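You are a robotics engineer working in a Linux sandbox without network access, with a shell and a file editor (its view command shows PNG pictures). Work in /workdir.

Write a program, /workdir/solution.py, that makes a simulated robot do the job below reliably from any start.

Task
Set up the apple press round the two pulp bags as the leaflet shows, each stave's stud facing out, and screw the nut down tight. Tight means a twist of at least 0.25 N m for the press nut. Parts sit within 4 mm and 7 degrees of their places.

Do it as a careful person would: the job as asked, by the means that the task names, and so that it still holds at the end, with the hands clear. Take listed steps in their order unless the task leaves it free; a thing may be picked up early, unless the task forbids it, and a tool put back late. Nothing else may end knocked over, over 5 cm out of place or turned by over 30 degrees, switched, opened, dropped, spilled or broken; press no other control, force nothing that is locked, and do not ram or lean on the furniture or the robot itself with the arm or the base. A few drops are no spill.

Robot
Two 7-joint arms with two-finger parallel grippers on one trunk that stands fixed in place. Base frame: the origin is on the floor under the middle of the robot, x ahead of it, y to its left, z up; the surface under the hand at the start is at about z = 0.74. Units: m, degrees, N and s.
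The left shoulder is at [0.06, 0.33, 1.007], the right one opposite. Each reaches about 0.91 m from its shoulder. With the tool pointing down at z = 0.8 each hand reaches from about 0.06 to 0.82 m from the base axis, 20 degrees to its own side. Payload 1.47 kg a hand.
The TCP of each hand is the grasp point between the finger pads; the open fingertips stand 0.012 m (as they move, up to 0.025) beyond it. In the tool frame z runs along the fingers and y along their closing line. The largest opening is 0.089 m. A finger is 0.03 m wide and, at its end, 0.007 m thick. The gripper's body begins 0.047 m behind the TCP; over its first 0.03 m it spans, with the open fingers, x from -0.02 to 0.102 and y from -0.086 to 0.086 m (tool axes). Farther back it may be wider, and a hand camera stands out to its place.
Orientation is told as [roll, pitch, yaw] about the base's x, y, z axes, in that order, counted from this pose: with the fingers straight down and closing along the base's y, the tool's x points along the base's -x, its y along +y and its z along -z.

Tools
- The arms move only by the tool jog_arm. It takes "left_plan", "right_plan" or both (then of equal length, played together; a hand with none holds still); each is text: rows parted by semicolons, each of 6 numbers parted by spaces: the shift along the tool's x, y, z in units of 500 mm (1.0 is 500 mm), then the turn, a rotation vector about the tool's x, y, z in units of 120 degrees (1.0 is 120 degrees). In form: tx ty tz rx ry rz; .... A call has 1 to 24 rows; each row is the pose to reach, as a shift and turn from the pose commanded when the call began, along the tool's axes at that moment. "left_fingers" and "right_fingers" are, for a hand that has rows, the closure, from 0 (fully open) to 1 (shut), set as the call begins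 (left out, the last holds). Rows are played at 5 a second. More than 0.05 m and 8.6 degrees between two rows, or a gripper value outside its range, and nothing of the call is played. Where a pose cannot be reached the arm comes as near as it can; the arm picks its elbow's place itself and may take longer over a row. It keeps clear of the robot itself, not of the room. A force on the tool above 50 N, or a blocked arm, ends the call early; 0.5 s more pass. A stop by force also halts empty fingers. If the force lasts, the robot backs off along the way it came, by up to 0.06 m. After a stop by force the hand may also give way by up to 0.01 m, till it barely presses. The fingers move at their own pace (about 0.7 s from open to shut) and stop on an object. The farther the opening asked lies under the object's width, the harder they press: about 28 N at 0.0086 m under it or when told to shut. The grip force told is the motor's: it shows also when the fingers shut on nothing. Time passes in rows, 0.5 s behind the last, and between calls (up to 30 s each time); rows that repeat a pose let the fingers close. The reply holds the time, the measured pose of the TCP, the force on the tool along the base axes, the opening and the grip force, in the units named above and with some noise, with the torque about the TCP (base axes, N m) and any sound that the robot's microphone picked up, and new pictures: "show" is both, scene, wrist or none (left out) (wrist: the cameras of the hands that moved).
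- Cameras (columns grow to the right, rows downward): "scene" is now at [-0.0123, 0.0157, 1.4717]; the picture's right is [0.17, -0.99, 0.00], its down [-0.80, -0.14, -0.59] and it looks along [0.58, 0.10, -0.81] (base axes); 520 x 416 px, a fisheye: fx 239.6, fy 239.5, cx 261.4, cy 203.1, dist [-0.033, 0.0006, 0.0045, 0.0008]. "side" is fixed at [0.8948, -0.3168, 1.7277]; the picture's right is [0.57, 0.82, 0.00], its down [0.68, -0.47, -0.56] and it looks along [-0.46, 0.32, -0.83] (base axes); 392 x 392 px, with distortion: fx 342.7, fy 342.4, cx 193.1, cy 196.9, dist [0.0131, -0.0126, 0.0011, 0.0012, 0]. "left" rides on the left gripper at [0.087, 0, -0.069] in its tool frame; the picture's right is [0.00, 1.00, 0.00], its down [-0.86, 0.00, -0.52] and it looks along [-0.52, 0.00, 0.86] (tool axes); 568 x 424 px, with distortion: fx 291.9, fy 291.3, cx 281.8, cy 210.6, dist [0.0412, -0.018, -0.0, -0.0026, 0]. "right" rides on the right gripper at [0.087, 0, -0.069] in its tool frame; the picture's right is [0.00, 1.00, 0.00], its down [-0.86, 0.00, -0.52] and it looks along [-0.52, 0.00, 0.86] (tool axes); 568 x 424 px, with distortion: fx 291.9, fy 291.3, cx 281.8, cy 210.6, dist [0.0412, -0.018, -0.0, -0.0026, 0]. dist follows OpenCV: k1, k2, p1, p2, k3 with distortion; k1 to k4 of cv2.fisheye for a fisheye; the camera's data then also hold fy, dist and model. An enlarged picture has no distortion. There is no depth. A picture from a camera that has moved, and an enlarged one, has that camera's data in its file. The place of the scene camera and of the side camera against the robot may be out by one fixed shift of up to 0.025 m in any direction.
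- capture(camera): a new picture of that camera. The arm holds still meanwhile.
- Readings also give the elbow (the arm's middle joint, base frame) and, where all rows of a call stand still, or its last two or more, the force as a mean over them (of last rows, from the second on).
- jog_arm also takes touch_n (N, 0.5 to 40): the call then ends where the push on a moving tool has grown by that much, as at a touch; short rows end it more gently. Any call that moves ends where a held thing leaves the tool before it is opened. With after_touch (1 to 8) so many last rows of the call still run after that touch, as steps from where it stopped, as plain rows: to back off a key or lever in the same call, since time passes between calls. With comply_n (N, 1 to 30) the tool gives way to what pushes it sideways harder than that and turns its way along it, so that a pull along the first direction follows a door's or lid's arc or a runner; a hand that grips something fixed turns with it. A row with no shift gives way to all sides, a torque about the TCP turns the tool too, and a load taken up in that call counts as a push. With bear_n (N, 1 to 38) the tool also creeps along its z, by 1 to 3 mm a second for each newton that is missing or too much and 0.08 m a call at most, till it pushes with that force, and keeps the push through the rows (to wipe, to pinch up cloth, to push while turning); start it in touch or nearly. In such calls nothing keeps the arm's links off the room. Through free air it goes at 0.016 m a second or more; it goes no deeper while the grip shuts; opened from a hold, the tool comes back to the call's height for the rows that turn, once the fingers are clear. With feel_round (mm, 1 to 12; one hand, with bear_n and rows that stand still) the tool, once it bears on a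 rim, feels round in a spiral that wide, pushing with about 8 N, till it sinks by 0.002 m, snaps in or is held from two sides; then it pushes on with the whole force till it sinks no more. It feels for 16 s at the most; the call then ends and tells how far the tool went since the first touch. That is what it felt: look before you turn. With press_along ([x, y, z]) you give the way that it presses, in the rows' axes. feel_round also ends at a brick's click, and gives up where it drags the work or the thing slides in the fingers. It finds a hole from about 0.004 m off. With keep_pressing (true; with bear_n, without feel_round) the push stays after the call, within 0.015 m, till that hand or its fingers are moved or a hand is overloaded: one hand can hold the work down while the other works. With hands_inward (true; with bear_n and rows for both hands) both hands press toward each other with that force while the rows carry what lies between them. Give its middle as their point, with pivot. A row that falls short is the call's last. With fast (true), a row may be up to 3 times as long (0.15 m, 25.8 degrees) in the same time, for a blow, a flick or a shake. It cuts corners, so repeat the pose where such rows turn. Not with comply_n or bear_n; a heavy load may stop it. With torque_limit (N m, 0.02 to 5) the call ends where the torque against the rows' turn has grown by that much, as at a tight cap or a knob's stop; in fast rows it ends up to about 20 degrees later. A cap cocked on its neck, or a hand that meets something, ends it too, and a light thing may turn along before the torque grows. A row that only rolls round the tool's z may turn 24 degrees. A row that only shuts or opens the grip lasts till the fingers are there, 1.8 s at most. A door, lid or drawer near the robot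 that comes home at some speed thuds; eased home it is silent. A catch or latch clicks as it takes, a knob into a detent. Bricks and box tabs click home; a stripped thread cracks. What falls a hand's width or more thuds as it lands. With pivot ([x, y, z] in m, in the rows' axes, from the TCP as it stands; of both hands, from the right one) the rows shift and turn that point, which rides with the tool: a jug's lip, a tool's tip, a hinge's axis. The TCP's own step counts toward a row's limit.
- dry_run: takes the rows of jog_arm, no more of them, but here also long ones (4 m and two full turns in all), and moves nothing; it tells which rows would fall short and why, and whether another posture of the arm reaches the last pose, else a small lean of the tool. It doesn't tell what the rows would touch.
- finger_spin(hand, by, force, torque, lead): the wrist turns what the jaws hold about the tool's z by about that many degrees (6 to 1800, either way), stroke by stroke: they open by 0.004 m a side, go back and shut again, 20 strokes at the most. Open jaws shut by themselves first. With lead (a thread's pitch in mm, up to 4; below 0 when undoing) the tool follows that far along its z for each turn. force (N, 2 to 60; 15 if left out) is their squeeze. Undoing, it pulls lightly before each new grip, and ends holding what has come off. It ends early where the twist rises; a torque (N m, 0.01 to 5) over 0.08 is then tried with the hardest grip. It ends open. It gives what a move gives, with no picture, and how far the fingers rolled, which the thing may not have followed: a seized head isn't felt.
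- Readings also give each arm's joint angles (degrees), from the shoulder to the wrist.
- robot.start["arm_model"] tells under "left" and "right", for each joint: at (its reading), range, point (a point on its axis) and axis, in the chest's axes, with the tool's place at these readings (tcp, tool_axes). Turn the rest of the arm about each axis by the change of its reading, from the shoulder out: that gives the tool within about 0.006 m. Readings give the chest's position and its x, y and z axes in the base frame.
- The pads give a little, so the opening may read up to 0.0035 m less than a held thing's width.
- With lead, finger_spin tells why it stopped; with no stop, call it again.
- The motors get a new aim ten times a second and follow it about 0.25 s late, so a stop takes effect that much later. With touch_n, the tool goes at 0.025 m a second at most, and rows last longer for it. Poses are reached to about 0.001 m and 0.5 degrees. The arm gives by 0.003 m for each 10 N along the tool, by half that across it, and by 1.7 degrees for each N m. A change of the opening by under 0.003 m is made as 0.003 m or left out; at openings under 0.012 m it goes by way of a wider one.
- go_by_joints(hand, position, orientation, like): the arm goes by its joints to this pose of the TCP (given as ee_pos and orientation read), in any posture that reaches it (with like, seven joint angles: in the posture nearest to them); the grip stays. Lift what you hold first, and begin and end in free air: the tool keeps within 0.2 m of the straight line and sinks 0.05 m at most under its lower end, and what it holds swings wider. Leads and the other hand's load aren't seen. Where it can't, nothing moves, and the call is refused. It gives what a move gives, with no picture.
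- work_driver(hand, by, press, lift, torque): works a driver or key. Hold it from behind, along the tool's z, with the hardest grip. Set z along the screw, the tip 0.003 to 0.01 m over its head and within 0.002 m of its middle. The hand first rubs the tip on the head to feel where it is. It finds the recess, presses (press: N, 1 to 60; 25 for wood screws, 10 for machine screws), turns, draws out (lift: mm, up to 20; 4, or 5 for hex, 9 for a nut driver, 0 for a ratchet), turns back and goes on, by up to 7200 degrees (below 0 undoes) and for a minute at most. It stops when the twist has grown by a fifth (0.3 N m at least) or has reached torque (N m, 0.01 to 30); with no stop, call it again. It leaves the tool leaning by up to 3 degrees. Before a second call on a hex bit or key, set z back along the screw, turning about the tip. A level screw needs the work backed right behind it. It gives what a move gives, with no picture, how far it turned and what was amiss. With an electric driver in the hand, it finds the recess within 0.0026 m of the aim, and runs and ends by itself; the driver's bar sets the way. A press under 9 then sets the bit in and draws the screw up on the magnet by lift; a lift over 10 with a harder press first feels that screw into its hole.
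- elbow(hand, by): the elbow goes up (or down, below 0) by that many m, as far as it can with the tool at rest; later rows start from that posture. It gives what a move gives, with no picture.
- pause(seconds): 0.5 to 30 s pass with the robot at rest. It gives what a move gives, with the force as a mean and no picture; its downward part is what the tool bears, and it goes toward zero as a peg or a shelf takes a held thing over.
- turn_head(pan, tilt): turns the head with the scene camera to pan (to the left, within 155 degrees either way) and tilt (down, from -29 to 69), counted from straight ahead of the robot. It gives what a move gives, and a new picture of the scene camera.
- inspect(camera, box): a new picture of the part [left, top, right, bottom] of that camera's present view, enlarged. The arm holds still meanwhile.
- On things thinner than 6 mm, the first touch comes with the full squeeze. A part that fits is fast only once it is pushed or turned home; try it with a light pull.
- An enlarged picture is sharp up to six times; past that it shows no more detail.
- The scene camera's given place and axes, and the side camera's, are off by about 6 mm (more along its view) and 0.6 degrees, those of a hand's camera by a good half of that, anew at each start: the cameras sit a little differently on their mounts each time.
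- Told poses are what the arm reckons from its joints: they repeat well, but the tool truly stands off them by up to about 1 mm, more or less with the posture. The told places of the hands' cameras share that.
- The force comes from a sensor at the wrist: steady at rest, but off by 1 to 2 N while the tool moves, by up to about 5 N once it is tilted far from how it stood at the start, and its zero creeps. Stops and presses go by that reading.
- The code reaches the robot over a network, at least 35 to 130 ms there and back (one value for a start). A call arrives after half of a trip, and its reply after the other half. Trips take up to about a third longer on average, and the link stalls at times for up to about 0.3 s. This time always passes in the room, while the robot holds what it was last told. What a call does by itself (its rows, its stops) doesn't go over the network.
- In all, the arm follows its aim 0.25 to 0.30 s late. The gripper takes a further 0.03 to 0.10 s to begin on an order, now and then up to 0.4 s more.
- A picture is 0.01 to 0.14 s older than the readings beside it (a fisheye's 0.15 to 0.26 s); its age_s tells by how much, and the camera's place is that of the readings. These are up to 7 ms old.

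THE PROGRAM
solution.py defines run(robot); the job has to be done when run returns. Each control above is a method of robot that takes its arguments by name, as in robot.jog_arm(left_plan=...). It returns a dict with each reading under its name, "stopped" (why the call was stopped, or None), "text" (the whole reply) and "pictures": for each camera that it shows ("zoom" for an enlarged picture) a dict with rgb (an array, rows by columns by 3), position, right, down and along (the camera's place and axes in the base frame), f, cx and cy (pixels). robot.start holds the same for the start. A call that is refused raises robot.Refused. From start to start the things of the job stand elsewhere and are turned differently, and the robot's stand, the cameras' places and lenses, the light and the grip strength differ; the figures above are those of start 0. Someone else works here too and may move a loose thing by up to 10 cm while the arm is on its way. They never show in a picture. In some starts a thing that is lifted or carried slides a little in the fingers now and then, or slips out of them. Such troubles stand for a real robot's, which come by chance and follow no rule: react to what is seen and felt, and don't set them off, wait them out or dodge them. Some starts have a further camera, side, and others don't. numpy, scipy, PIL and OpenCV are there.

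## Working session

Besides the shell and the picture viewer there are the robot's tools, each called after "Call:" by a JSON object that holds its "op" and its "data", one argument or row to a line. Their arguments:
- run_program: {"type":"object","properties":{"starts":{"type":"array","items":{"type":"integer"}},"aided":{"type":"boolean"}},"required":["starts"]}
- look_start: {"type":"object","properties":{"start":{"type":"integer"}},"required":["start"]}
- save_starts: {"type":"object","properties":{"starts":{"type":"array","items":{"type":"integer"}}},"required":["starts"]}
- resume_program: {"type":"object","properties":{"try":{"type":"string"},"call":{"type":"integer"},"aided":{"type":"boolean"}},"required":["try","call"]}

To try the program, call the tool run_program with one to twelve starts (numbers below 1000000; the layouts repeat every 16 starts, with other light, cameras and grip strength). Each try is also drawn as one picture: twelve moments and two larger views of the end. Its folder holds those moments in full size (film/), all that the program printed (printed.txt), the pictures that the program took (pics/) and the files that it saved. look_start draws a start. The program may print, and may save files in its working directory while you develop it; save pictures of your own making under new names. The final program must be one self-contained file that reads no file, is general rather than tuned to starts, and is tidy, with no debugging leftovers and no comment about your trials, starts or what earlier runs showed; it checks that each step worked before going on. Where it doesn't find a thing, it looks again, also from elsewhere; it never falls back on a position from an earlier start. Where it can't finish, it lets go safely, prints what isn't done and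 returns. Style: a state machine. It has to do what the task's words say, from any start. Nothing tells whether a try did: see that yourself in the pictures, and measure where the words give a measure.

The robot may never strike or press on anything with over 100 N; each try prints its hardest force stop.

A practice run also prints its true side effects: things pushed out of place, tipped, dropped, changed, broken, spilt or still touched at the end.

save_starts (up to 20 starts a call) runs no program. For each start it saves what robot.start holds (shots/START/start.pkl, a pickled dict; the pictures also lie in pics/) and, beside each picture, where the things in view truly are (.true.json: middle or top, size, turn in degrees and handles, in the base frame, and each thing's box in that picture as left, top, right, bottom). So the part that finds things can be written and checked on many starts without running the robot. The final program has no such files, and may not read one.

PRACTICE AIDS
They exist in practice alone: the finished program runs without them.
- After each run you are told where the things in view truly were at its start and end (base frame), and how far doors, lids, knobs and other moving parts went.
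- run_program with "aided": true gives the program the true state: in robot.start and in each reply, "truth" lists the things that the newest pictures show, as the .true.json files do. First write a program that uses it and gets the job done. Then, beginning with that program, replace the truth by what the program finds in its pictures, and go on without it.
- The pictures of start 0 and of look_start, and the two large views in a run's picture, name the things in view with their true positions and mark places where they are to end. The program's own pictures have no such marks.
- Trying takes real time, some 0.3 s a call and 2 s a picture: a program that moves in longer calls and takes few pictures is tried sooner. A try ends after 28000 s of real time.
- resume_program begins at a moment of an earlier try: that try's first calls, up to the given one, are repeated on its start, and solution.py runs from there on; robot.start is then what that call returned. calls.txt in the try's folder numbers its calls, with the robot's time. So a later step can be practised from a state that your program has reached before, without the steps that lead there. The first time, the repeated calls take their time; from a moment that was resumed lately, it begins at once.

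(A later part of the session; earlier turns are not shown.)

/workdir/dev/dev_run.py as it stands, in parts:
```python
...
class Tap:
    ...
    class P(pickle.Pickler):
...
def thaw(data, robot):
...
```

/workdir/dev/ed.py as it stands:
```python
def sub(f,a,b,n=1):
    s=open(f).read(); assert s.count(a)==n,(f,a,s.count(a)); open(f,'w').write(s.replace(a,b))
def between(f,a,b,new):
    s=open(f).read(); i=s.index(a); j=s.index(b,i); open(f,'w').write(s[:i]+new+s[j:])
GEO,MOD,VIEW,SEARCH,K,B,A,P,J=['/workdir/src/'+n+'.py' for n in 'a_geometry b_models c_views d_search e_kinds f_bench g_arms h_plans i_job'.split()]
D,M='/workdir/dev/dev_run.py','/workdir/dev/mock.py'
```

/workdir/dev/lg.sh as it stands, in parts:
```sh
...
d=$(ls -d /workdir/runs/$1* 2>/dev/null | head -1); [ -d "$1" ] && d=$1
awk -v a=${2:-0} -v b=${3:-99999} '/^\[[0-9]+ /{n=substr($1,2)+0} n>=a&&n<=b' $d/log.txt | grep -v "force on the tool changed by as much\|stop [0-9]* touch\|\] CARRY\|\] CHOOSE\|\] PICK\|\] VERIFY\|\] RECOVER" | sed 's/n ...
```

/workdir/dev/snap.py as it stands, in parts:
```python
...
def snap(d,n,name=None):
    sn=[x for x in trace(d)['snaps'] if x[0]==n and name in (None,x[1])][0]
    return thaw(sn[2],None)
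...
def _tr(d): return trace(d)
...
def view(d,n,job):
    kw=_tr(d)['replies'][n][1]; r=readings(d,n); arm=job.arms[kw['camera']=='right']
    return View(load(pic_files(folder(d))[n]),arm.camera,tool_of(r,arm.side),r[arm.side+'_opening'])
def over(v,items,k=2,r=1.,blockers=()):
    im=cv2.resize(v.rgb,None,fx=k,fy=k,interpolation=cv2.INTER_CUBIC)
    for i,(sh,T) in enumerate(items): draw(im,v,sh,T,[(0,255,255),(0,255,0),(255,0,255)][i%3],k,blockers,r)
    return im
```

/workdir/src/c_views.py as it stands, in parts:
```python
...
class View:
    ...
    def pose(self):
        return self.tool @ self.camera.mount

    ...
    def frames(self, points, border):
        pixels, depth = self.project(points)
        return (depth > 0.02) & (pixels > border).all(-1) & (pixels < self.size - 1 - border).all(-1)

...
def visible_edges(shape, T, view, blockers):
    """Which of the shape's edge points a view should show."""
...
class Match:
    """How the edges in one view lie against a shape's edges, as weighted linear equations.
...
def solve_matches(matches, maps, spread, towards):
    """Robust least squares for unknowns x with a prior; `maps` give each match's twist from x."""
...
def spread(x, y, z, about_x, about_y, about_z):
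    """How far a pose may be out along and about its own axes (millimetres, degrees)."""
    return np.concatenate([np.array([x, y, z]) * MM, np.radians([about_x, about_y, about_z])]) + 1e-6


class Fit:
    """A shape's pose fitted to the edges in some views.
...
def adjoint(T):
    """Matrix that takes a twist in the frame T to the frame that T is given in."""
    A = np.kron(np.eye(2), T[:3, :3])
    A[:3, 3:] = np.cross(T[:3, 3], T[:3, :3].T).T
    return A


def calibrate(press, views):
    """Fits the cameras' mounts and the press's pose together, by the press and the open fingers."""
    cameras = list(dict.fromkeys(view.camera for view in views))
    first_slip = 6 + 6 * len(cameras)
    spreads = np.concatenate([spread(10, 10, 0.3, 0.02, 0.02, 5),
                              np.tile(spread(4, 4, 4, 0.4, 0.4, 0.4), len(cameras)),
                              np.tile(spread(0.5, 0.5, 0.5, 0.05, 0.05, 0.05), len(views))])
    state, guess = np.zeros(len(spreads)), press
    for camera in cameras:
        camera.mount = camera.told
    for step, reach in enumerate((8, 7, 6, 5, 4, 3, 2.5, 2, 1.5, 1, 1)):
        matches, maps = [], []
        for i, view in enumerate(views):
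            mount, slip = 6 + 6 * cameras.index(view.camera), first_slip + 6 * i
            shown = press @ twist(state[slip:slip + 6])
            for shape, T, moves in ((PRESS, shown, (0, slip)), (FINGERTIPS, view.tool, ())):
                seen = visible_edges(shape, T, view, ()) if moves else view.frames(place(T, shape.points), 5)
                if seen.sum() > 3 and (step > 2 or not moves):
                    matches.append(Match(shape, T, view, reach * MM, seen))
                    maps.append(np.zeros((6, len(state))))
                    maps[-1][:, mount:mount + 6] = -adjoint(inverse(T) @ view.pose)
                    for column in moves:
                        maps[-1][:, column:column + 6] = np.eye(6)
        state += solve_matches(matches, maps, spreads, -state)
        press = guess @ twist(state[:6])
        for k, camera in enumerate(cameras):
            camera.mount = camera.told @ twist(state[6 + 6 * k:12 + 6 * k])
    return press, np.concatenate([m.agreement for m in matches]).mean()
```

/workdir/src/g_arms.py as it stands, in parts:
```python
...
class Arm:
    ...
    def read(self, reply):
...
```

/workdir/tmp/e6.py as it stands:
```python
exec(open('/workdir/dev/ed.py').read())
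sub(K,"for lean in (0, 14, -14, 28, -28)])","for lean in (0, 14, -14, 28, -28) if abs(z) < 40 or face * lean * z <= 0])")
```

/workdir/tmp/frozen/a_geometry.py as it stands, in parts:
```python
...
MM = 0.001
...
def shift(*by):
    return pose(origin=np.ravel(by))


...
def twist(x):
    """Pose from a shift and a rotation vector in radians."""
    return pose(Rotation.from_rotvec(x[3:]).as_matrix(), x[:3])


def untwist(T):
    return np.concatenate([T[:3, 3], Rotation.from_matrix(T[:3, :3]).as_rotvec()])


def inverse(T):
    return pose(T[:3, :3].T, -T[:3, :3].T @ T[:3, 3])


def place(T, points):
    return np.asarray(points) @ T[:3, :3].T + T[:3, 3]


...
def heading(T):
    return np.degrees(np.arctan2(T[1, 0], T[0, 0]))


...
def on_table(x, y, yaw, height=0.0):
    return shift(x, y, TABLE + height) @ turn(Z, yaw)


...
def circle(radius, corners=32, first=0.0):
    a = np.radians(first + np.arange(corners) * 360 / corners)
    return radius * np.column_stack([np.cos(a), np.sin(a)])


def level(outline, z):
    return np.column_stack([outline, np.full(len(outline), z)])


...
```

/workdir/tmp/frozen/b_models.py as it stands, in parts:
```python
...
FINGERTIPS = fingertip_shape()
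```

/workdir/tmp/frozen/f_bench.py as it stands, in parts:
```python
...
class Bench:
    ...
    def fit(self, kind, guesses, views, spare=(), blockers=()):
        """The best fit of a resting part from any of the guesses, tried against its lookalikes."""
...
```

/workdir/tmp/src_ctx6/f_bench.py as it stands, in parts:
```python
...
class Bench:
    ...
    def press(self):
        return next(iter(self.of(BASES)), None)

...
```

```bash
cd /workdir && cat > dev/cal.py <<'E'
exec(open('/workdir/dev/snap.py').read())
def load_cal(run):
    tr=_tr(run); R=tr['replies']
    n1=[x for x in tr['snaps'] if x[1]=='choose'][0][0]; sn=[x for x in tr['snaps'] if x[1]=='calibrate' and x[0]<n1][-1]
    job=thaw(sn[2],None)
    vs=[view(run,n,job) for n in range(sn[0]+1,n1+1) if R[n][0]=='inspect']+[view(run,n,job) for n in range(sn[0]+1,n1+1) if R[n][0]=='capture']
    return job,vs
E
cat > tmp/t.py <<'E'
exec(open('dev/cal.py').read())
for s in range(100,112):
    job,vs=load_cal(f'032_start{s}'); P=job.bench.press.pose
    print(s,'init',(P[:3,3]*1000).round(1),round(heading(P),1))
    if s in(106,108,110):
        P1,q=calibrate(P,vs)
        print([round(Fit(PRESS,P1,[v],spread(.01,.01,.01,.01,.01,.01),(1,)).quality,2) for v in vs])
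        if s==108: ims=[over(v,[(PRESS,P1),(FINGERTIPS,v.tool)],k=1,r=.8) for v in vs[:6]]
        if s==110: ims+=[over(v,[(PRESS,P1),(FINGERTIPS,v.tool)],k=1,r=.8) for v in (vs[0],vs[3],vs[8])]
cv2.imwrite('tmp/a.png',np.vstack([np.hstack(ims[i:i+3]) for i in(0,3,6)])[...,::-1])
E
python3 tmp/t.py | cut -c1-330 | sed 's/np.float64//g'
```

```text
100 init [486.3   4.6 737.6] -0.4
101 init [486.4 103.  736.6] 0.2
102 init [533.5  97.3 742.6] -0.1
103 init [534.1 -50.8 740.8] 0.3
104 init [533.8 -52.3 741.1] -0.6
105 init [538.3 -48.3 736.2] -0.1
106 init [479.6 101.4 738.6] 0.3
   calibrate 0.607 [481.85 100.43 738.9 ] -0.027 [ 0.2 -3.3 -2.9 -0.1  0.2  0.2] [-0.2 -0.2  5.4 -0.3 -0.2 -0.4]
[(0.32), (0.4), (0.34), (0.41), (0.34), (0.41), (0.93), (0.92), (0.93), (0.92), (0.83), (0.79), (0.51), (0.48), (0.48), (0.49), (0.51), (0.42)]
107 init [534.2   1.4 741.2] 0.0
108 init [484.7   6.  740.4] 0.3
   calibrate 0.602 [484.98   3.1  740.25] -0.025 [ 4.   2.   5.1 -0.2 -0.1 -0.2] [ 0.7 -0.2 -1.8 -0.1  0.5  0.3]
[(0.34), (0.39), (0.38), (0.38), (0.92), (0.42), (0.38), (0.92), (0.92), (0.89), (0.88), (0.82), (0.44), (0.44), (0.45), (0.45), (0.42), (0.47)]
109 init [485.6   2.9 736.3] 0.4
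110 init [488.   -1.9 733.4] -0.1
   calibrate 0.658 [485.02  -0.46 734.85] -0.107 [-2.6  0.3 -3.  -0.5 -0.3 -0.1] [ 2.5 -1.5  6.5 -0.3  0.  -0.1]
[(0.45), (0.89), (0.4), (0.91), (0.88), (0.42), (0.84), (0.66), (0.62), (0.5), (0.37), (0.5), (0.91), (0.84), (0.53), (0.86), (0.47), (0.63)]
111 init [583.8 -54.3 742.8] 0.2Traceback (most recent call last):
  File "/workdir/tmp/t.py", line 10, in <module>
    cv2.imwrite('tmp/a.png',np.vstack([np.hstack(ims[i:i+3]) for i in(0,3,6)])[...,::-1])
                                       ~~~~~~~~~^^^^^^^^^^^^
    return _nx.concatenate(arrs, 1, dtype=dtype, casting=casting)
           ~~~~~~~~~~~~~~~^^^^^^^^^^^^^^^^^^^^^^^^^^^^^^^^^^^^^^^
ValueError: all the input array dimensions except for the concatenation axis must match exactly, but along dimension 0, the array at index 0 has size 421 and the array at index 2 has size 424
```

View /workdir/tmp/a.png

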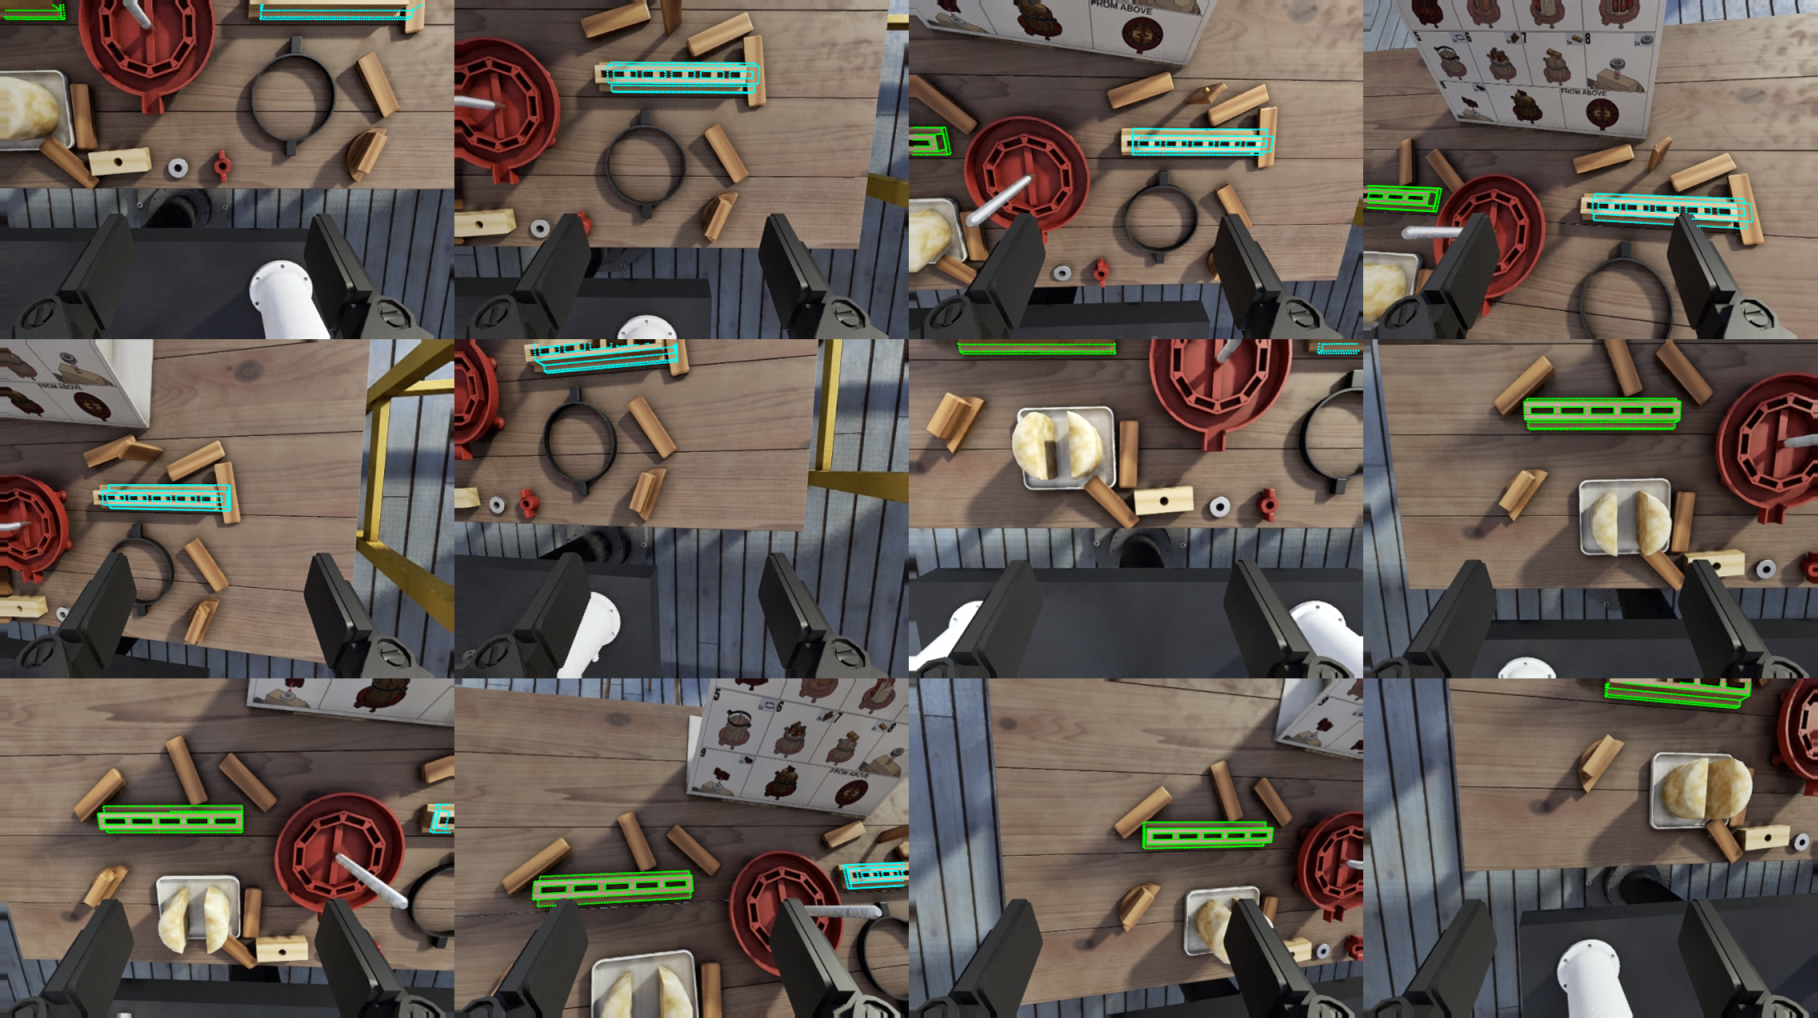

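```bash
cd /workdir && cat src/a_geometry.py | sed -n 1,120p
```

```text
"""Sets up the apple press: bags, ten staves, hoop, half plates, bridge, washer and nut.

Parts are found by colour in the hand cameras' pictures and measured by fitting the edges of their
models. Lying staves are passed from hand to hand to stand them up. Lengths are in metres, angles
in degrees unless named otherwise, and poses are 4 x 4 matrices in the base frame.
"""
import collections
import contextlib
import enum
import functools
import itertools

import cv2
import numpy as np
from scipy import ndimage
from scipy.spatial import ConvexHull
from scipy.spatial.transform import Rotation
from scipy.stats import qmc

MM = 0.001
X, Y, Z = np.eye(3)
TABLE = 0.74


# ---------------------------------------------------------------- poses

def turn(axis, degrees):
    """Pose that turns about an axis through the origin."""
    return pose(Rotation.from_rotvec(np.radians(degrees) * np.asarray(axis, float)).as_matrix())


def pose(axes=np.eye(3), origin=(0, 0, 0)):
    T = np.eye(4)
    T[:3, :3], T[:3, 3] = axes, origin
    return T


def shift(*by):
    return pose(origin=np.ravel(by))


def frame(origin, y, z):
    """Pose with the given z axis and a y axis as near to y as can be."""
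    z = unit(z)
    x = unit(np.cross(y, z))
    return pose(np.column_stack([x, np.cross(z, x), z]), origin)


def twist(x):
    """Pose from a shift and a rotation vector in radians."""
    return pose(Rotation.from_rotvec(x[3:]).as_matrix(), x[:3])


def untwist(T):
    return np.concatenate([T[:3, 3], Rotation.from_matrix(T[:3, :3]).as_rotvec()])


def inverse(T):
    return pose(T[:3, :3].T, -T[:3, :3].T @ T[:3, 3])


def place(T, points):
    return np.asarray(points) @ T[:3, :3].T + T[:3, 3]


def unit(v):
    v = np.asarray(v, float)
    return v / np.maximum(np.linalg.norm(v, axis=-1, keepdims=True), 1e-12)


def apart(A, B):
    """Distance and angle between two poses."""
    x = untwist(inverse(A) @ B)
    return np.linalg.norm(x[:3]), np.degrees(np.linalg.norm(x[3:]))


def heading(T):
    return np.degrees(np.arctan2(T[1, 0], T[0, 0]))


def raised(T, by):
    return shift(0, 0, by) @ T


def backed(tool, by):
    return tool @ shift(0, 0, -by)


def on_table(x, y, yaw, height=0.0):
    return shift(x, y, TABLE + height) @ turn(Z, yaw)


# ---------------------------------------------------------------- shapes (given in millimetres)

def rectangle(x0, x1, y0, y1):
    return np.array([(x0, y0), (x1, y0), (x1, y1), (x0, y1)], float)


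def circle(radius, corners=32, first=0.0):
    a = np.radians(first + np.arange(corners) * 360 / corners)
    return radius * np.column_stack([np.cos(a), np.sin(a)])


def level(outline, z):
    return np.column_stack([outline, np.full(len(outline), z)])


def prism(outline, z0, z1):
    return np.vstack([level(outline, z0), level(outline, z1)])


def box(x0, x1, y0, y1, z0, z1):
    return prism(rectangle(x0, x1, y0, y1), z0, z1)


def ring(inner, outer, z0, z1, pieces):
    """A ring as convex pieces."""
    a, b = circle(inner, pieces), circle(outer, pieces)
    return [prism(np.array([a[k - 1], b[k - 1], b[k], a[k]]), z0, z1) for k in range(pieces)]
```

```bash
cd /workdir && cat > tmp/e.py <<'E'
exec(open('dev/ed.py').read())
s=open(VIEW).read(); s=s[:s.index("def calibrate(")]+'''def press_fit(guess, view, blockers=()):
    """The press as one view shows it. Its edges run close together, so this starts from all round the guess."""
    fits = []
    for by in level(np.vstack([(0, 0), circle(4, 6), circle(8, 12)]), 0) * MM:
        fits.append(Fit(PRESS, shift(by) @ guess, [view], spread(2, 2, 0.5, 0.01, 0.01, 1), (2.5, 2, 1.5, 1), blockers))
        if fits[-1].quality > 0.7:
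            break
    return max(fits, key=lambda fit: fit.quality)


def calibrate(press, views):
    """Fits the cameras' mounts by the open fingers, and then together with the press's pose."""
    cameras = list(dict.fromkeys(view.camera for view in views))
    spreads = np.concatenate([spread(10, 10, 0.3, 0.02, 0.02, 5),
                              np.tile(spread(4, 4, 4, 0.4, 0.4, 0.4), len(cameras)),
                              np.tile(spread(0.5, 0.5, 0.5, 0.05, 0.05, 0.05), len(views))])
    press = guess = on_table(*press[:2, 3], heading(press))
    state = np.zeros((len(spreads) // 6, 6))
    mounts, slips = state[1:1 + len(cameras)], state[1 + len(cameras):]
    for camera in cameras:
        camera.mount = camera.told
    for step, reach in enumerate((8, 6, 4, 3, 2, 1.5, 1.5, 1, 1, 1)):
        if step == 5:
            slips[:] = [untwist(inverse(press) @ press_fit(press, view).pose) for view in views]
        matches, maps = [], []
        for i, view in enumerate(views):
            shown = [(FINGERTIPS, view.tool, []), (PRESS, press @ twist(slips[i]), [0, 1 + len(cameras) + i])]
            for shape, T, moves in shown[:1 + (step >= 5)]:
                seen = visible_edges(shape, T, view, ()) if moves else view.frames(place(T, shape.points), 5)
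                if seen.sum() > 3:
                    blocks = np.zeros((len(state), 6, 6))
                    blocks[moves], blocks[1 + cameras.index(view.camera)] = np.eye(6), -adjoint(inverse(T) @ view.pose)
                    matches.append(Match(shape, T, view, reach * MM, seen))
                    maps.append(np.hstack(blocks))
        state += solve_matches(matches, maps, spreads, -state.ravel()).reshape(-1, 6)
        press = guess @ twist(state[0])
        for camera, change in zip(cameras, mounts):
            camera.mount = camera.told @ twist(change)
    return press, np.concatenate([m.agreement for m in matches]).mean()
'''
open(VIEW,'w').write(s)
E
python3 tmp/e.py; cat > tmp/t.py <<'E'
exec(open('dev/cal.py').read())
for r in [f'032_start{s}' for s in range(100,112)]+['030_start1','030_start2']:
    job,vs=load_cal(r); P=job.bench.press.pose; t=time.process_time()
    P1,q=calibrate(P,vs)
    print('     ',r[9:],round(time.process_time()-t,1),*[round(100*Fit(PRESS,P1,[v],spread(.01,.01,.01,.01,.01,.01),(1,)).quality) for v in vs])
E
python3 tmp/t.py | cut -c1-130 | sed 's/np.float64//g'
```

```text
   calibrate 0.918 [485.07  -0.17 739.56] -0.038 [-2.1  3.5  5.6  0.1  0.5 -0.5] [ 2.5 -2.1 -1.3 -0.3  0.1 -0.3]
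      100 3.6 95 96 95 95 95 95 92 88 92 89 80 74 90 88 89 86 75 76
   calibrate 0.91 [484.64  99.67 739.98] -0.022 [-1.3  0.4 -6.4 -0.2  0.1  0.1] [ 1.8 -1.6  1.5 -0.3  0.3  0.2]
      101 3.2 95 96 94 96 96 96 90 86 90 86 72 72 92 89 89 87 76 76
   calibrate 0.923 [535.03  99.62 739.97] -0.138 [-1.1 -0.9  1.8  0.1  0.2  0.3] [-1.1  1.  -0.9  0.  -0.3  0. ]
      102 2.5 95 94 96 94 95 95 94 93 97 96 88 37 90 86 86 84 71 73
   calibrate 0.939 [534.02 -49.85 740.05] 0.018 [-1.7 -0.5  0.2 -0.2  0.1  0.3] [-1.1  1.6  1.5  0.3 -0.2 -0.2]
      103 2.0 95 94 96 96 96 96 93 93 96 95 87 84 92 91 92 88 77 82
   calibrate 0.88 [535.7  -49.63 740.05] -0.035 [-1.7  1.   6.2  0.   0.1 -0.2] [-3.  -2.5 -3.4 -0.2 -0.1 -0.4]
      104 2.9 90 36 33 95 96 94 33 79 87 80 63 56 89 86 87 83 74 73
   calibrate 0.93 [535.18 -49.93 739.87] -0.015 [ 2.9  0.7 -5.9  0.1 -0.4 -0.2] [ 3.5  1.7 -4.4 -0.2 -0.2 -0. ]
      105 3.6 95 95 95 95 95 96 92 87 90 86 73 73 94 94 96 94 86 89
   calibrate 0.945 [484.97  99.92 739.94] -0.066 [ 0.5 -2.7 -3.2  0.2  0.1  0.3] [-0.4 -0.5  5.5 -0.5 -0.  -0.4]
      106 4.4 95 95 96 95 96 96 94 93 95 94 86 80 93 92 93 91 85 83
   calibrate 0.937 [534.7   -0.88 740.05] -0.066 [1.5 1.6 4.8 0.1 0.  0.1] [-1.9 -1.2 -5.2 -0.1  0.1 -0.3]
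      107 2.3 95 96 95 95 95 93 90 86 90 86 78 73 95 95 96 94 91 92
   calibrate 0.934 [485.04   0.19 740.06] 0.028 [ 3.4  2.1  5.1 -0.1  0.2 -0.3] [ 1.4  0.4 -1.9  0.2  0.2  0.4]
      108 5.8 94 94 94 94 94 94 93 93 94 92 89 81 91 91 92 90 83 82
   calibrate 0.804 [484.82  -0.05 739.95] -0.028 [-0.6 -0.7  2.1 -0.2 -0.  -0.1] [ 2.3 -1.7 -0.4 -0.   0.2  0.4]
      109 6.0 80 84 86 91 92 87 66 64 66 63 54 53 88 83 84 83 77 72
   calibrate 0.901 [484.99  -0.18 740.02] -0.002 [-3.3  2.8 -6.   0.1 -0.2 -0.2] [ 2.4  1.3  2.8  0.2  0.1 -0.1]
      110 3.5 92 92 94 94 94 90 84 81 85 79 72 70 93 91 93 91 91 87
   calibrate 0.927 [584.8  -49.95 740.36] 0.02 [ 0.   0.4 -1.9 -0.3 -0.2 -0.1] [-2.2 -5.8 -1.8 -0.5 -0.3  0. ]
      111 2.5 95 95 93 95 94 93 88 87 90 86 79 80 93 94 93 94 90 87
   calibrate 0.897 [ 535.39 -100.17  740.21] -0.015 [ 2.1  0.5 -6.3  0.4 -0.1 -0.1] [ 0.2 -2.2  4.6 -0.1 -0.1  0.2]
      1 4.0 92 93 94 93 93 93 83 82 86 85 75 75 91 90 89 89 82 85
   calibrate 0.955 [484.83   0.23 739.76] 0.008 [-1.  -2.1  4.4  0.2 -0.1 -0.1] [-1.8 -0.2 -2.8 -0.2 -0.4 -0. ]
      2 2.7 95 95 95 95 95 95 94 92 96 93 87 80 94 95 96 96 91 94
```

```bash
cd /workdir && wc -l src/*.py && ls dev exp && ls -d runs/* 2>/dev/null | tail -5; ls
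```

```text
   214 src/a_geometry.py
   136 src/b_models.py
   248 src/c_views.py
   142 src/d_search.py
   134 src/e_kinds.py
   191 src/f_bench.py
   470 src/g_arms.py
   246 src/h_plans.py
   475 src/i_job.py
     4 src/z_run.py
  2260 total
dev:
basic.py
bench.py
benchall.sh
build.py
cal.py
calls.py
dev_run.py
ed.py
kin0.py
lg.sh
lib.py
mock.py
mocks.sh
mont.py
pics.py
snap.py
times.py
tools.py

exp:
common.py
e1.py
e2.py
e3.py
gbj.py
go_on.py
hoop.py
hoop1.py
hoop2.py
hoop3.py
hoop4.py
off.py
stud.py
survey.py
runs/032_start107
runs/032_start108
runs/032_start109
runs/032_start110
runs/032_start111
dev
exp
pics
runs
shots
solution.py
src
start0
tmp
```

```bash
cd /workdir && cat src/a_geometry.py src/b_models.py
```

```text
"""Sets up the apple press: bags, ten staves, hoop, half plates, bridge, washer and nut.

Parts are found by colour in the hand cameras' pictures and measured by fitting the edges of their
models. Lying staves are passed from hand to hand to stand them up. Lengths are in metres, angles
in degrees unless named otherwise, and poses are 4 x 4 matrices in the base frame.
"""
import collections
import contextlib
import enum
import functools
import itertools

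import cv2
import numpy as np
from scipy import ndimage
from scipy.spatial import ConvexHull
from scipy.spatial.transform import Rotation
from scipy.stats import qmc

MM = 0.001
X, Y, Z = np.eye(3)
TABLE = 0.74


# ---------------------------------------------------------------- poses

def turn(axis, degrees):
    """Pose that turns about an axis through the origin."""
    return pose(Rotation.from_rotvec(np.radians(degrees) * np.asarray(axis, float)).as_matrix())


def pose(axes=np.eye(3), origin=(0, 0, 0)):
    T = np.eye(4)
    T[:3, :3], T[:3, 3] = axes, origin
    return T


def shift(*by):
    return pose(origin=np.ravel(by))


def frame(origin, y, z):
    """Pose with the given z axis and a y axis as near to y as can be."""
    z = unit(z)
    x = unit(np.cross(y, z))
    return pose(np.column_stack([x, np.cross(z, x), z]), origin)


def twist(x):
    """Pose from a shift and a rotation vector in radians."""
    return pose(Rotation.from_rotvec(x[3:]).as_matrix(), x[:3])


def untwist(T):
    return np.concatenate([T[:3, 3], Rotation.from_matrix(T[:3, :3]).as_rotvec()])


def inverse(T):
    return pose(T[:3, :3].T, -T[:3, :3].T @ T[:3, 3])


def place(T, points):
    return np.asarray(points) @ T[:3, :3].T + T[:3, 3]


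def unit(v):
    v = np.asarray(v, float)
    return v / np.maximum(np.linalg.norm(v, axis=-1, keepdims=True), 1e-12)


def apart(A, B):
    """Distance and angle between two poses."""
    x = untwist(inverse(A) @ B)
    return np.linalg.norm(x[:3]), np.degrees(np.linalg.norm(x[3:]))


def heading(T):
    return np.degrees(np.arctan2(T[1, 0], T[0, 0]))


def raised(T, by):
    return shift(0, 0, by) @ T


def backed(tool, by):
    return tool @ shift(0, 0, -by)


def on_table(x, y, yaw, height=0.0):
    return shift(x, y, TABLE + height) @ turn(Z, yaw)


# ---------------------------------------------------------------- shapes (given in millimetres)

def rectangle(x0, x1, y0, y1):
    return np.array([(x0, y0), (x1, y0), (x1, y1), (x0, y1)], float)


def circle(radius, corners=32, first=0.0):
    a = np.radians(first + np.arange(corners) * 360 / corners)
    return radius * np.column_stack([np.cos(a), np.sin(a)])


def level(outline, z):
    return np.column_stack([outline, np.full(len(outline), z)])


def prism(outline, z0, z1):
    return np.vstack([level(outline, z0), level(outline, z1)])


def box(x0, x1, y0, y1, z0, z1):
    return prism(rectangle(x0, x1, y0, y1), z0, z1)


def ring(inner, outer, z0, z1, pieces):
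    """A ring as convex pieces."""
    a, b = circle(inner, pieces), circle(outer, pieces)
    return [prism(np.array([a[k - 1], b[k - 1], b[k], a[k]]), z0, z1) for k in range(pieces)]


def spaced(a, b, step):
    """Points evenly spread inside a line."""
    n = max(1, round(np.linalg.norm(b - a) / step))
    return a + (np.arange(n)[:, None] + 0.5) / n * (b - a)


def hull_edges(corners):
    """The edges of a convex solid: both ends, and the normals of the two faces that meet."""
    hull = ConvexHull(corners)
    for i, (triangle, beside) in enumerate(zip(hull.simplices, hull.neighbors)):
        for k, j in enumerate(beside):
            n, m = hull.equations[i, :3], hull.equations[j, :3]
            if i < j and n @ m < 0.9999:
                yield corners[triangle[k - 1]], corners[triangle[k - 2]], n, m


def rim_edges(outline, z, hole=False):
    """The edges round a level top face, or round a hole in it."""
    corners = level(outline, z)
    for a, b in zip(corners, np.roll(corners, -1, 0)):
        yield a, b, Z, unit(np.cross(b - a, Z)) * (-1 if hole else 1)


class Solids:
    """A union of convex solids, held as their faces' planes."""

    def __init__(self, pieces):
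        self.pieces = [np.asarray(p) * MM for p in pieces]
        self.corners = np.vstack(self.pieces)
        self.low, self.high = self.corners.min(0), self.corners.max(0)
        self.middle = (self.low + self.high) / 2
        self.radius = np.linalg.norm(self.corners - self.middle, axis=1).max()
        planes = [np.unique(ConvexHull(p).equations.round(6) + 0.0, axis=0) for p in self.pieces]
        self.planes = np.vstack(planes)
        self.first = np.cumsum([0] + [len(p) for p in planes[:-1]])

    def distance(self, points):
        """How far points lie outside, at the least; below zero inside."""
        d = points @ self.planes[:, :3].T + self.planes[:, 3]
        return np.maximum.reduceat(d, self.first, axis=-1).min(-1)

    def hides(self, eye, points, shrink=0.4 * MM):
        """Which points the solids hide from the eye."""
        at_eye = self.planes[:, :3] @ eye + self.planes[:, 3] + shrink
        rate = (points - eye) @ self.planes[:, :3].T
        t = -at_eye / np.where(abs(rate) < 1e-12, 1e-12, rate)
        enter = np.maximum.reduceat(np.where(rate <= -1e-12, t, 0), self.first, axis=1)
        leave = np.minimum.reduceat(np.where(rate > -1e-12, t, 1), self.first, axis=1)
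        return (np.maximum(enter, 0) < np.minimum(leave, 1)).any(1)

    def skin(self):
        """Points on the solids' edges and corners."""
        lines = [spaced(a, b, 5 * MM) for p in self.pieces for a, b, _, _ in hull_edges(p)]
        return np.vstack([self.corners] + lines)

    def scatter(self, count, beyond=0.0):
        """Points spread evenly through the solids' bounding box."""
        return qmc.Halton(3, scramble=False).random(count) * (self.high - self.low + 2 * beyond) + self.low - beyond

    def core(self):
        """Some points inside the solids."""
        points = self.scatter(5000)
        return points[self.distance(points) < -0.5 * MM][:48]

    def nearest(self, points, within):
        """The least distance of any of the points, where it is under `within`."""
        near = ((points > self.low - within) & (points < self.high + within)).all(1)
        return min(within, self.distance(points[near]).min()) if near.any() else within


class Shape(Solids):
    """A part's solids, with points along the edges that a picture can show."""

    def __init__(self, pieces, edges, step=4.0):
        super().__init__(pieces)
        rows = [(p * MM, unit(b - a), n, m) for a, b, n, m in edges for p in spaced(a, b, step)]
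        self.points, self.tangents, self.normals, self.others = map(np.array, zip(*rows))
        self.sharp = (self.normals * self.others).sum(1) < 0.5


def gap(solids, T, others, within):
    """The room between solids at the pose T and other (solids, pose) pairs, up to `within`."""
    middle, back = place(T, solids.middle), inverse(T)
    for other, U in others:
        if np.linalg.norm(place(U, other.middle) - middle) < solids.radius + other.radius + within:
            across = back @ U
            corners = place(across, other.corners)
            if (corners.max(0) > solids.low - within).all() and (corners.min(0) < solids.high + within).all():
                within = solids.nearest(place(across, other.skin), within)
                within = other.nearest(place(inverse(across), solids.skin), within)
    return within


def turned(points, degrees):
    """Points turned about the z axis."""
    n = points.shape[1]
    return points @ turn(Z, degrees)[:n, :n].T


def segment(flat, depth, half_chord, corners=11):
    """Outline of the piece of a disc that lies beyond x = flat."""
    radius = (half_chord ** 2 + depth ** 2) / (2 * depth)
    a = np.linspace(-1, 1, corners) * np.arcsin(half_chord / radius)
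    return radius * np.column_stack([np.cos(a), np.sin(a)]) + [flat + depth - radius, 0]


def rounded(x, y, radius):
    """Outline of a rectangle with round corners."""
    quarter = circle(radius, 12)[:4] + [x - radius, y - radius]
    return np.vstack([quarter, quarter[::-1] * [-1, 1], -quarter, quarter[::-1] * [1, -1]])


def joined(*lists):
    return [item for items in lists for item in items]


def plain(*pieces, also=(), step=4.0):
    """A shape that shows all the edges of its pieces."""
    return Shape(pieces, joined(*map(hull_edges, pieces), also), step)


# The press stands on the table with its spout towards -x. The other parts have z up as they are
# to sit on it, and the spindle as their z axis; a stave has its stud towards x and z.
SOCKET_ANGLES = 18 + 36 * np.arange(10)
SOCKET_RADIUS, SOCKET_MOUTH, PRESS_FLOOR, SPINDLE_TOP = 62 * MM, 52 * MM, 36 * MM, 208 * MM
STAVE_HALF, STUD = 56 * MM, np.array([8, 0, 26]) * MM


def press_shape():
    corner = 1 / np.cos(np.radians(18))
    edges = joined(
        *[rim_edges(turned(rectangle(56.7, 67.4, -15.3, 15.3), a), 52, hole=True) for a in SOCKET_ANGLES],
        rim_edges(circle(71.2 * corner, 10), 52), rim_edges(circle(53.3 * corner, 10), 52, hole=True),
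        rim_edges(circle(102.3, 48), 54), rim_edges(circle(98.1, 48), 54, hole=True),
        list(rim_edges(rectangle(-48, 48, -6, 6), 44))[::2], rim_edges(circle(4.1, 12), 208))
    spindle = np.vstack([prism(circle(7, 12), 30, 203), level(circle(4.1, 12), 208)])
    feet = [prism(circle(12, 6) + spot, 0, 30) for spot in rectangle(-57, 57, -57, 57)]
    return Shape([spindle, prism(circle(102, 24), 29, 36), box(-127, -100, -15, 15, 30, 47), *feet,
                  *ring(99, 102.3, 36, 54, 24), *ring(53.3 * corner, 71.2 * corner, 36, 52, 10)], edges)


def stave_shape():
    board = np.vstack([box(-5, 5, -15, 15, -53, 53), box(-3.5, 3.5, -13.5, 13.5, -56, 56)])
    stud = prism(circle(3.5, 8), 5, 11)[:, [2, 0, 1]] + [0, 0, 26]
    return Shape([board, stud], hull_edges(board), 3), Solids([board])


def hoop_shape():
    ears = [box(-9, 9, 73, 100.5, 2, 13), box(-9, 9, -100.5, -73, 2, 13)]
    edges = joined(rim_edges(circle(73.6, 96), 15.1), rim_edges(circle(70, 96), 15.1, hole=True),
                   [(a, b, -n, -m) for a, b, n, m in rim_edges(circle(73.6, 96), 0, hole=True)],
                   [(a, b, -n, -m) for a, b, n, m in rim_edges(circle(70.6, 96), 0)], *map(hull_edges, ears))
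    return Shape(ring(70.6, 73.6, 0, 15.1, 24) + ears, edges)


def tray_shape():
    outer, inner = rounded(83, 70, 16), rounded(79, 66, 12)
    wall = [prism(np.array([inner[k - 1], outer[k - 1], outer[k], inner[k]]), 0, 13.5) for k in range(16)]
    return Shape([prism(outer, 0, 4), *wall], rim_edges(rounded(81, 68, 16), 13.5))


def leaflet_shape():
    """A sheet that leans back on its stand."""
    sheet = np.array([(0, -211, 4), (0, 211, 4), (152, 211, 275), (152, -211, 275)])
    edges = [(a, b, unit([-271, 0, 152]), unit((a + b) / 2 - sheet.mean(0)))
             for a, b in zip(sheet, np.roll(sheet, -1, 0))]
    return Shape([np.vstack([sheet, level(rectangle(0, 190, -211, 211), 0)])], edges, 8)


PRESS, (STAVE, BOARD), HOOP, TRAY = press_shape(), stave_shape(), hoop_shape(), tray_shape()
SPOUT = plain(box(-126, -112, -12, 12, 32, 44))
BAG = plain(np.vstack([prism(segment(11, 37, 46.5), 0, 80), level(segment(11, 39, 49.5), 40)]))
PLATE = plain(prism(segment(9, 45, 53.2), 0, 12), box(19, 41, -34, 34, 12, 42), step=3)
BRIDGE = plain(box(-20, 20, -50, 50, 0, 24), also=rim_edges(circle(8, 16), 24, hole=True), step=3)
WASHER = plain(prism(circle(18, 32), 0, 10), also=rim_edges(circle(7.6, 16), 10, hole=True))
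NUT = plain(prism(circle(15, 24), 0, 20.5), box(-5, 5, 13, 29, 5, 25), box(-5, 5, -29, -13, 5, 25),
            also=rim_edges(circle(7.4, 16), 20.5, hole=True), step=3)
RACK = plain(box(-14, 14, -125, 125, 8, 28), box(-24, 24, -125, 125, 0, 8), also=joined(
    *[rim_edges(rectangle(-5.5, 5.5, y - 19, y + 19), 28, hole=True) for y in range(-96, 97, 48)]))
LEAFLET = leaflet_shape()


# ---------------------------------------------------------------- the gripper, in the tool frame

FULL_OPENING = 88.9 * MM


def fingertip(opening):
    """How far the fingertips stand beyond the TCP; the fingers swing on links."""
    return np.sqrt((55 * MM) ** 2 - (opening / 2 - 9 * MM) ** 2) - 30 * MM


def finger_pieces(millimetres):
    y, tip = millimetres / 2, fingertip(millimetres * MM) / MM
    bend = [np.interp(millimetres, (0, 17, 41, 89), at) for at in ((54, 62, 71, 87), (-39, -41, -46, -66))]
    links = np.array([(y + 14, tip - 40), bend, (50, bend[1] - 20), (12, -50), (y + 2, tip - 39)])
    one = [box(-15, 15, y, y + 6.7, tip - 39, tip), box(-9, 9, y + 6, y + 14, tip - 45, tip - 9),
           prism(links, -9, 9)[:, [2, 0, 1]]]
    return one + [piece * [1, -1, 1] for piece in one]


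@functools.cache
def fingers(millimetres):
    return Solids(finger_pieces(millimetres))


@functools.cache
def gripper(millimetres):
    body = np.vstack([box(-20, 24, -52, 52, -60, -47), box(-37, 37, -45, 45, -150, -140)])
    camera = np.vstack([box(75, 110, -13, 13, -100, -65), box(30, 40, -6, 6, -128, -115)])
    return Solids(finger_pieces(millimetres) + [body, camera, box(-55, -25, -17, 17, -120, -80),
                                                prism(circle(52, 8), -290, -150)])


def whole_mm(length):
    return int(round(length / MM))


def fingertip_shape():
    """The open fingertips' outline as the hand's own camera sees it."""
    ends = [((-15.1, 44.9, -22), (-15.1, 44.9, 7)), ((-11, 44.9, 11), (11, 44.9, 11)),
            ((15.3, 47.4, 10.2), (15.3, 51.1, 10.2)), ((15.3, 52.15, -2), (15.3, 52.15, 7.2))]
    edges = [(*np.multiply(pair, [1, side, 1]), X, Z) for pair in ends for side in (1, -1)]
    return Shape(finger_pieces(89), edges, 2.5)


FINGERTIPS = fingertip_shape()
```

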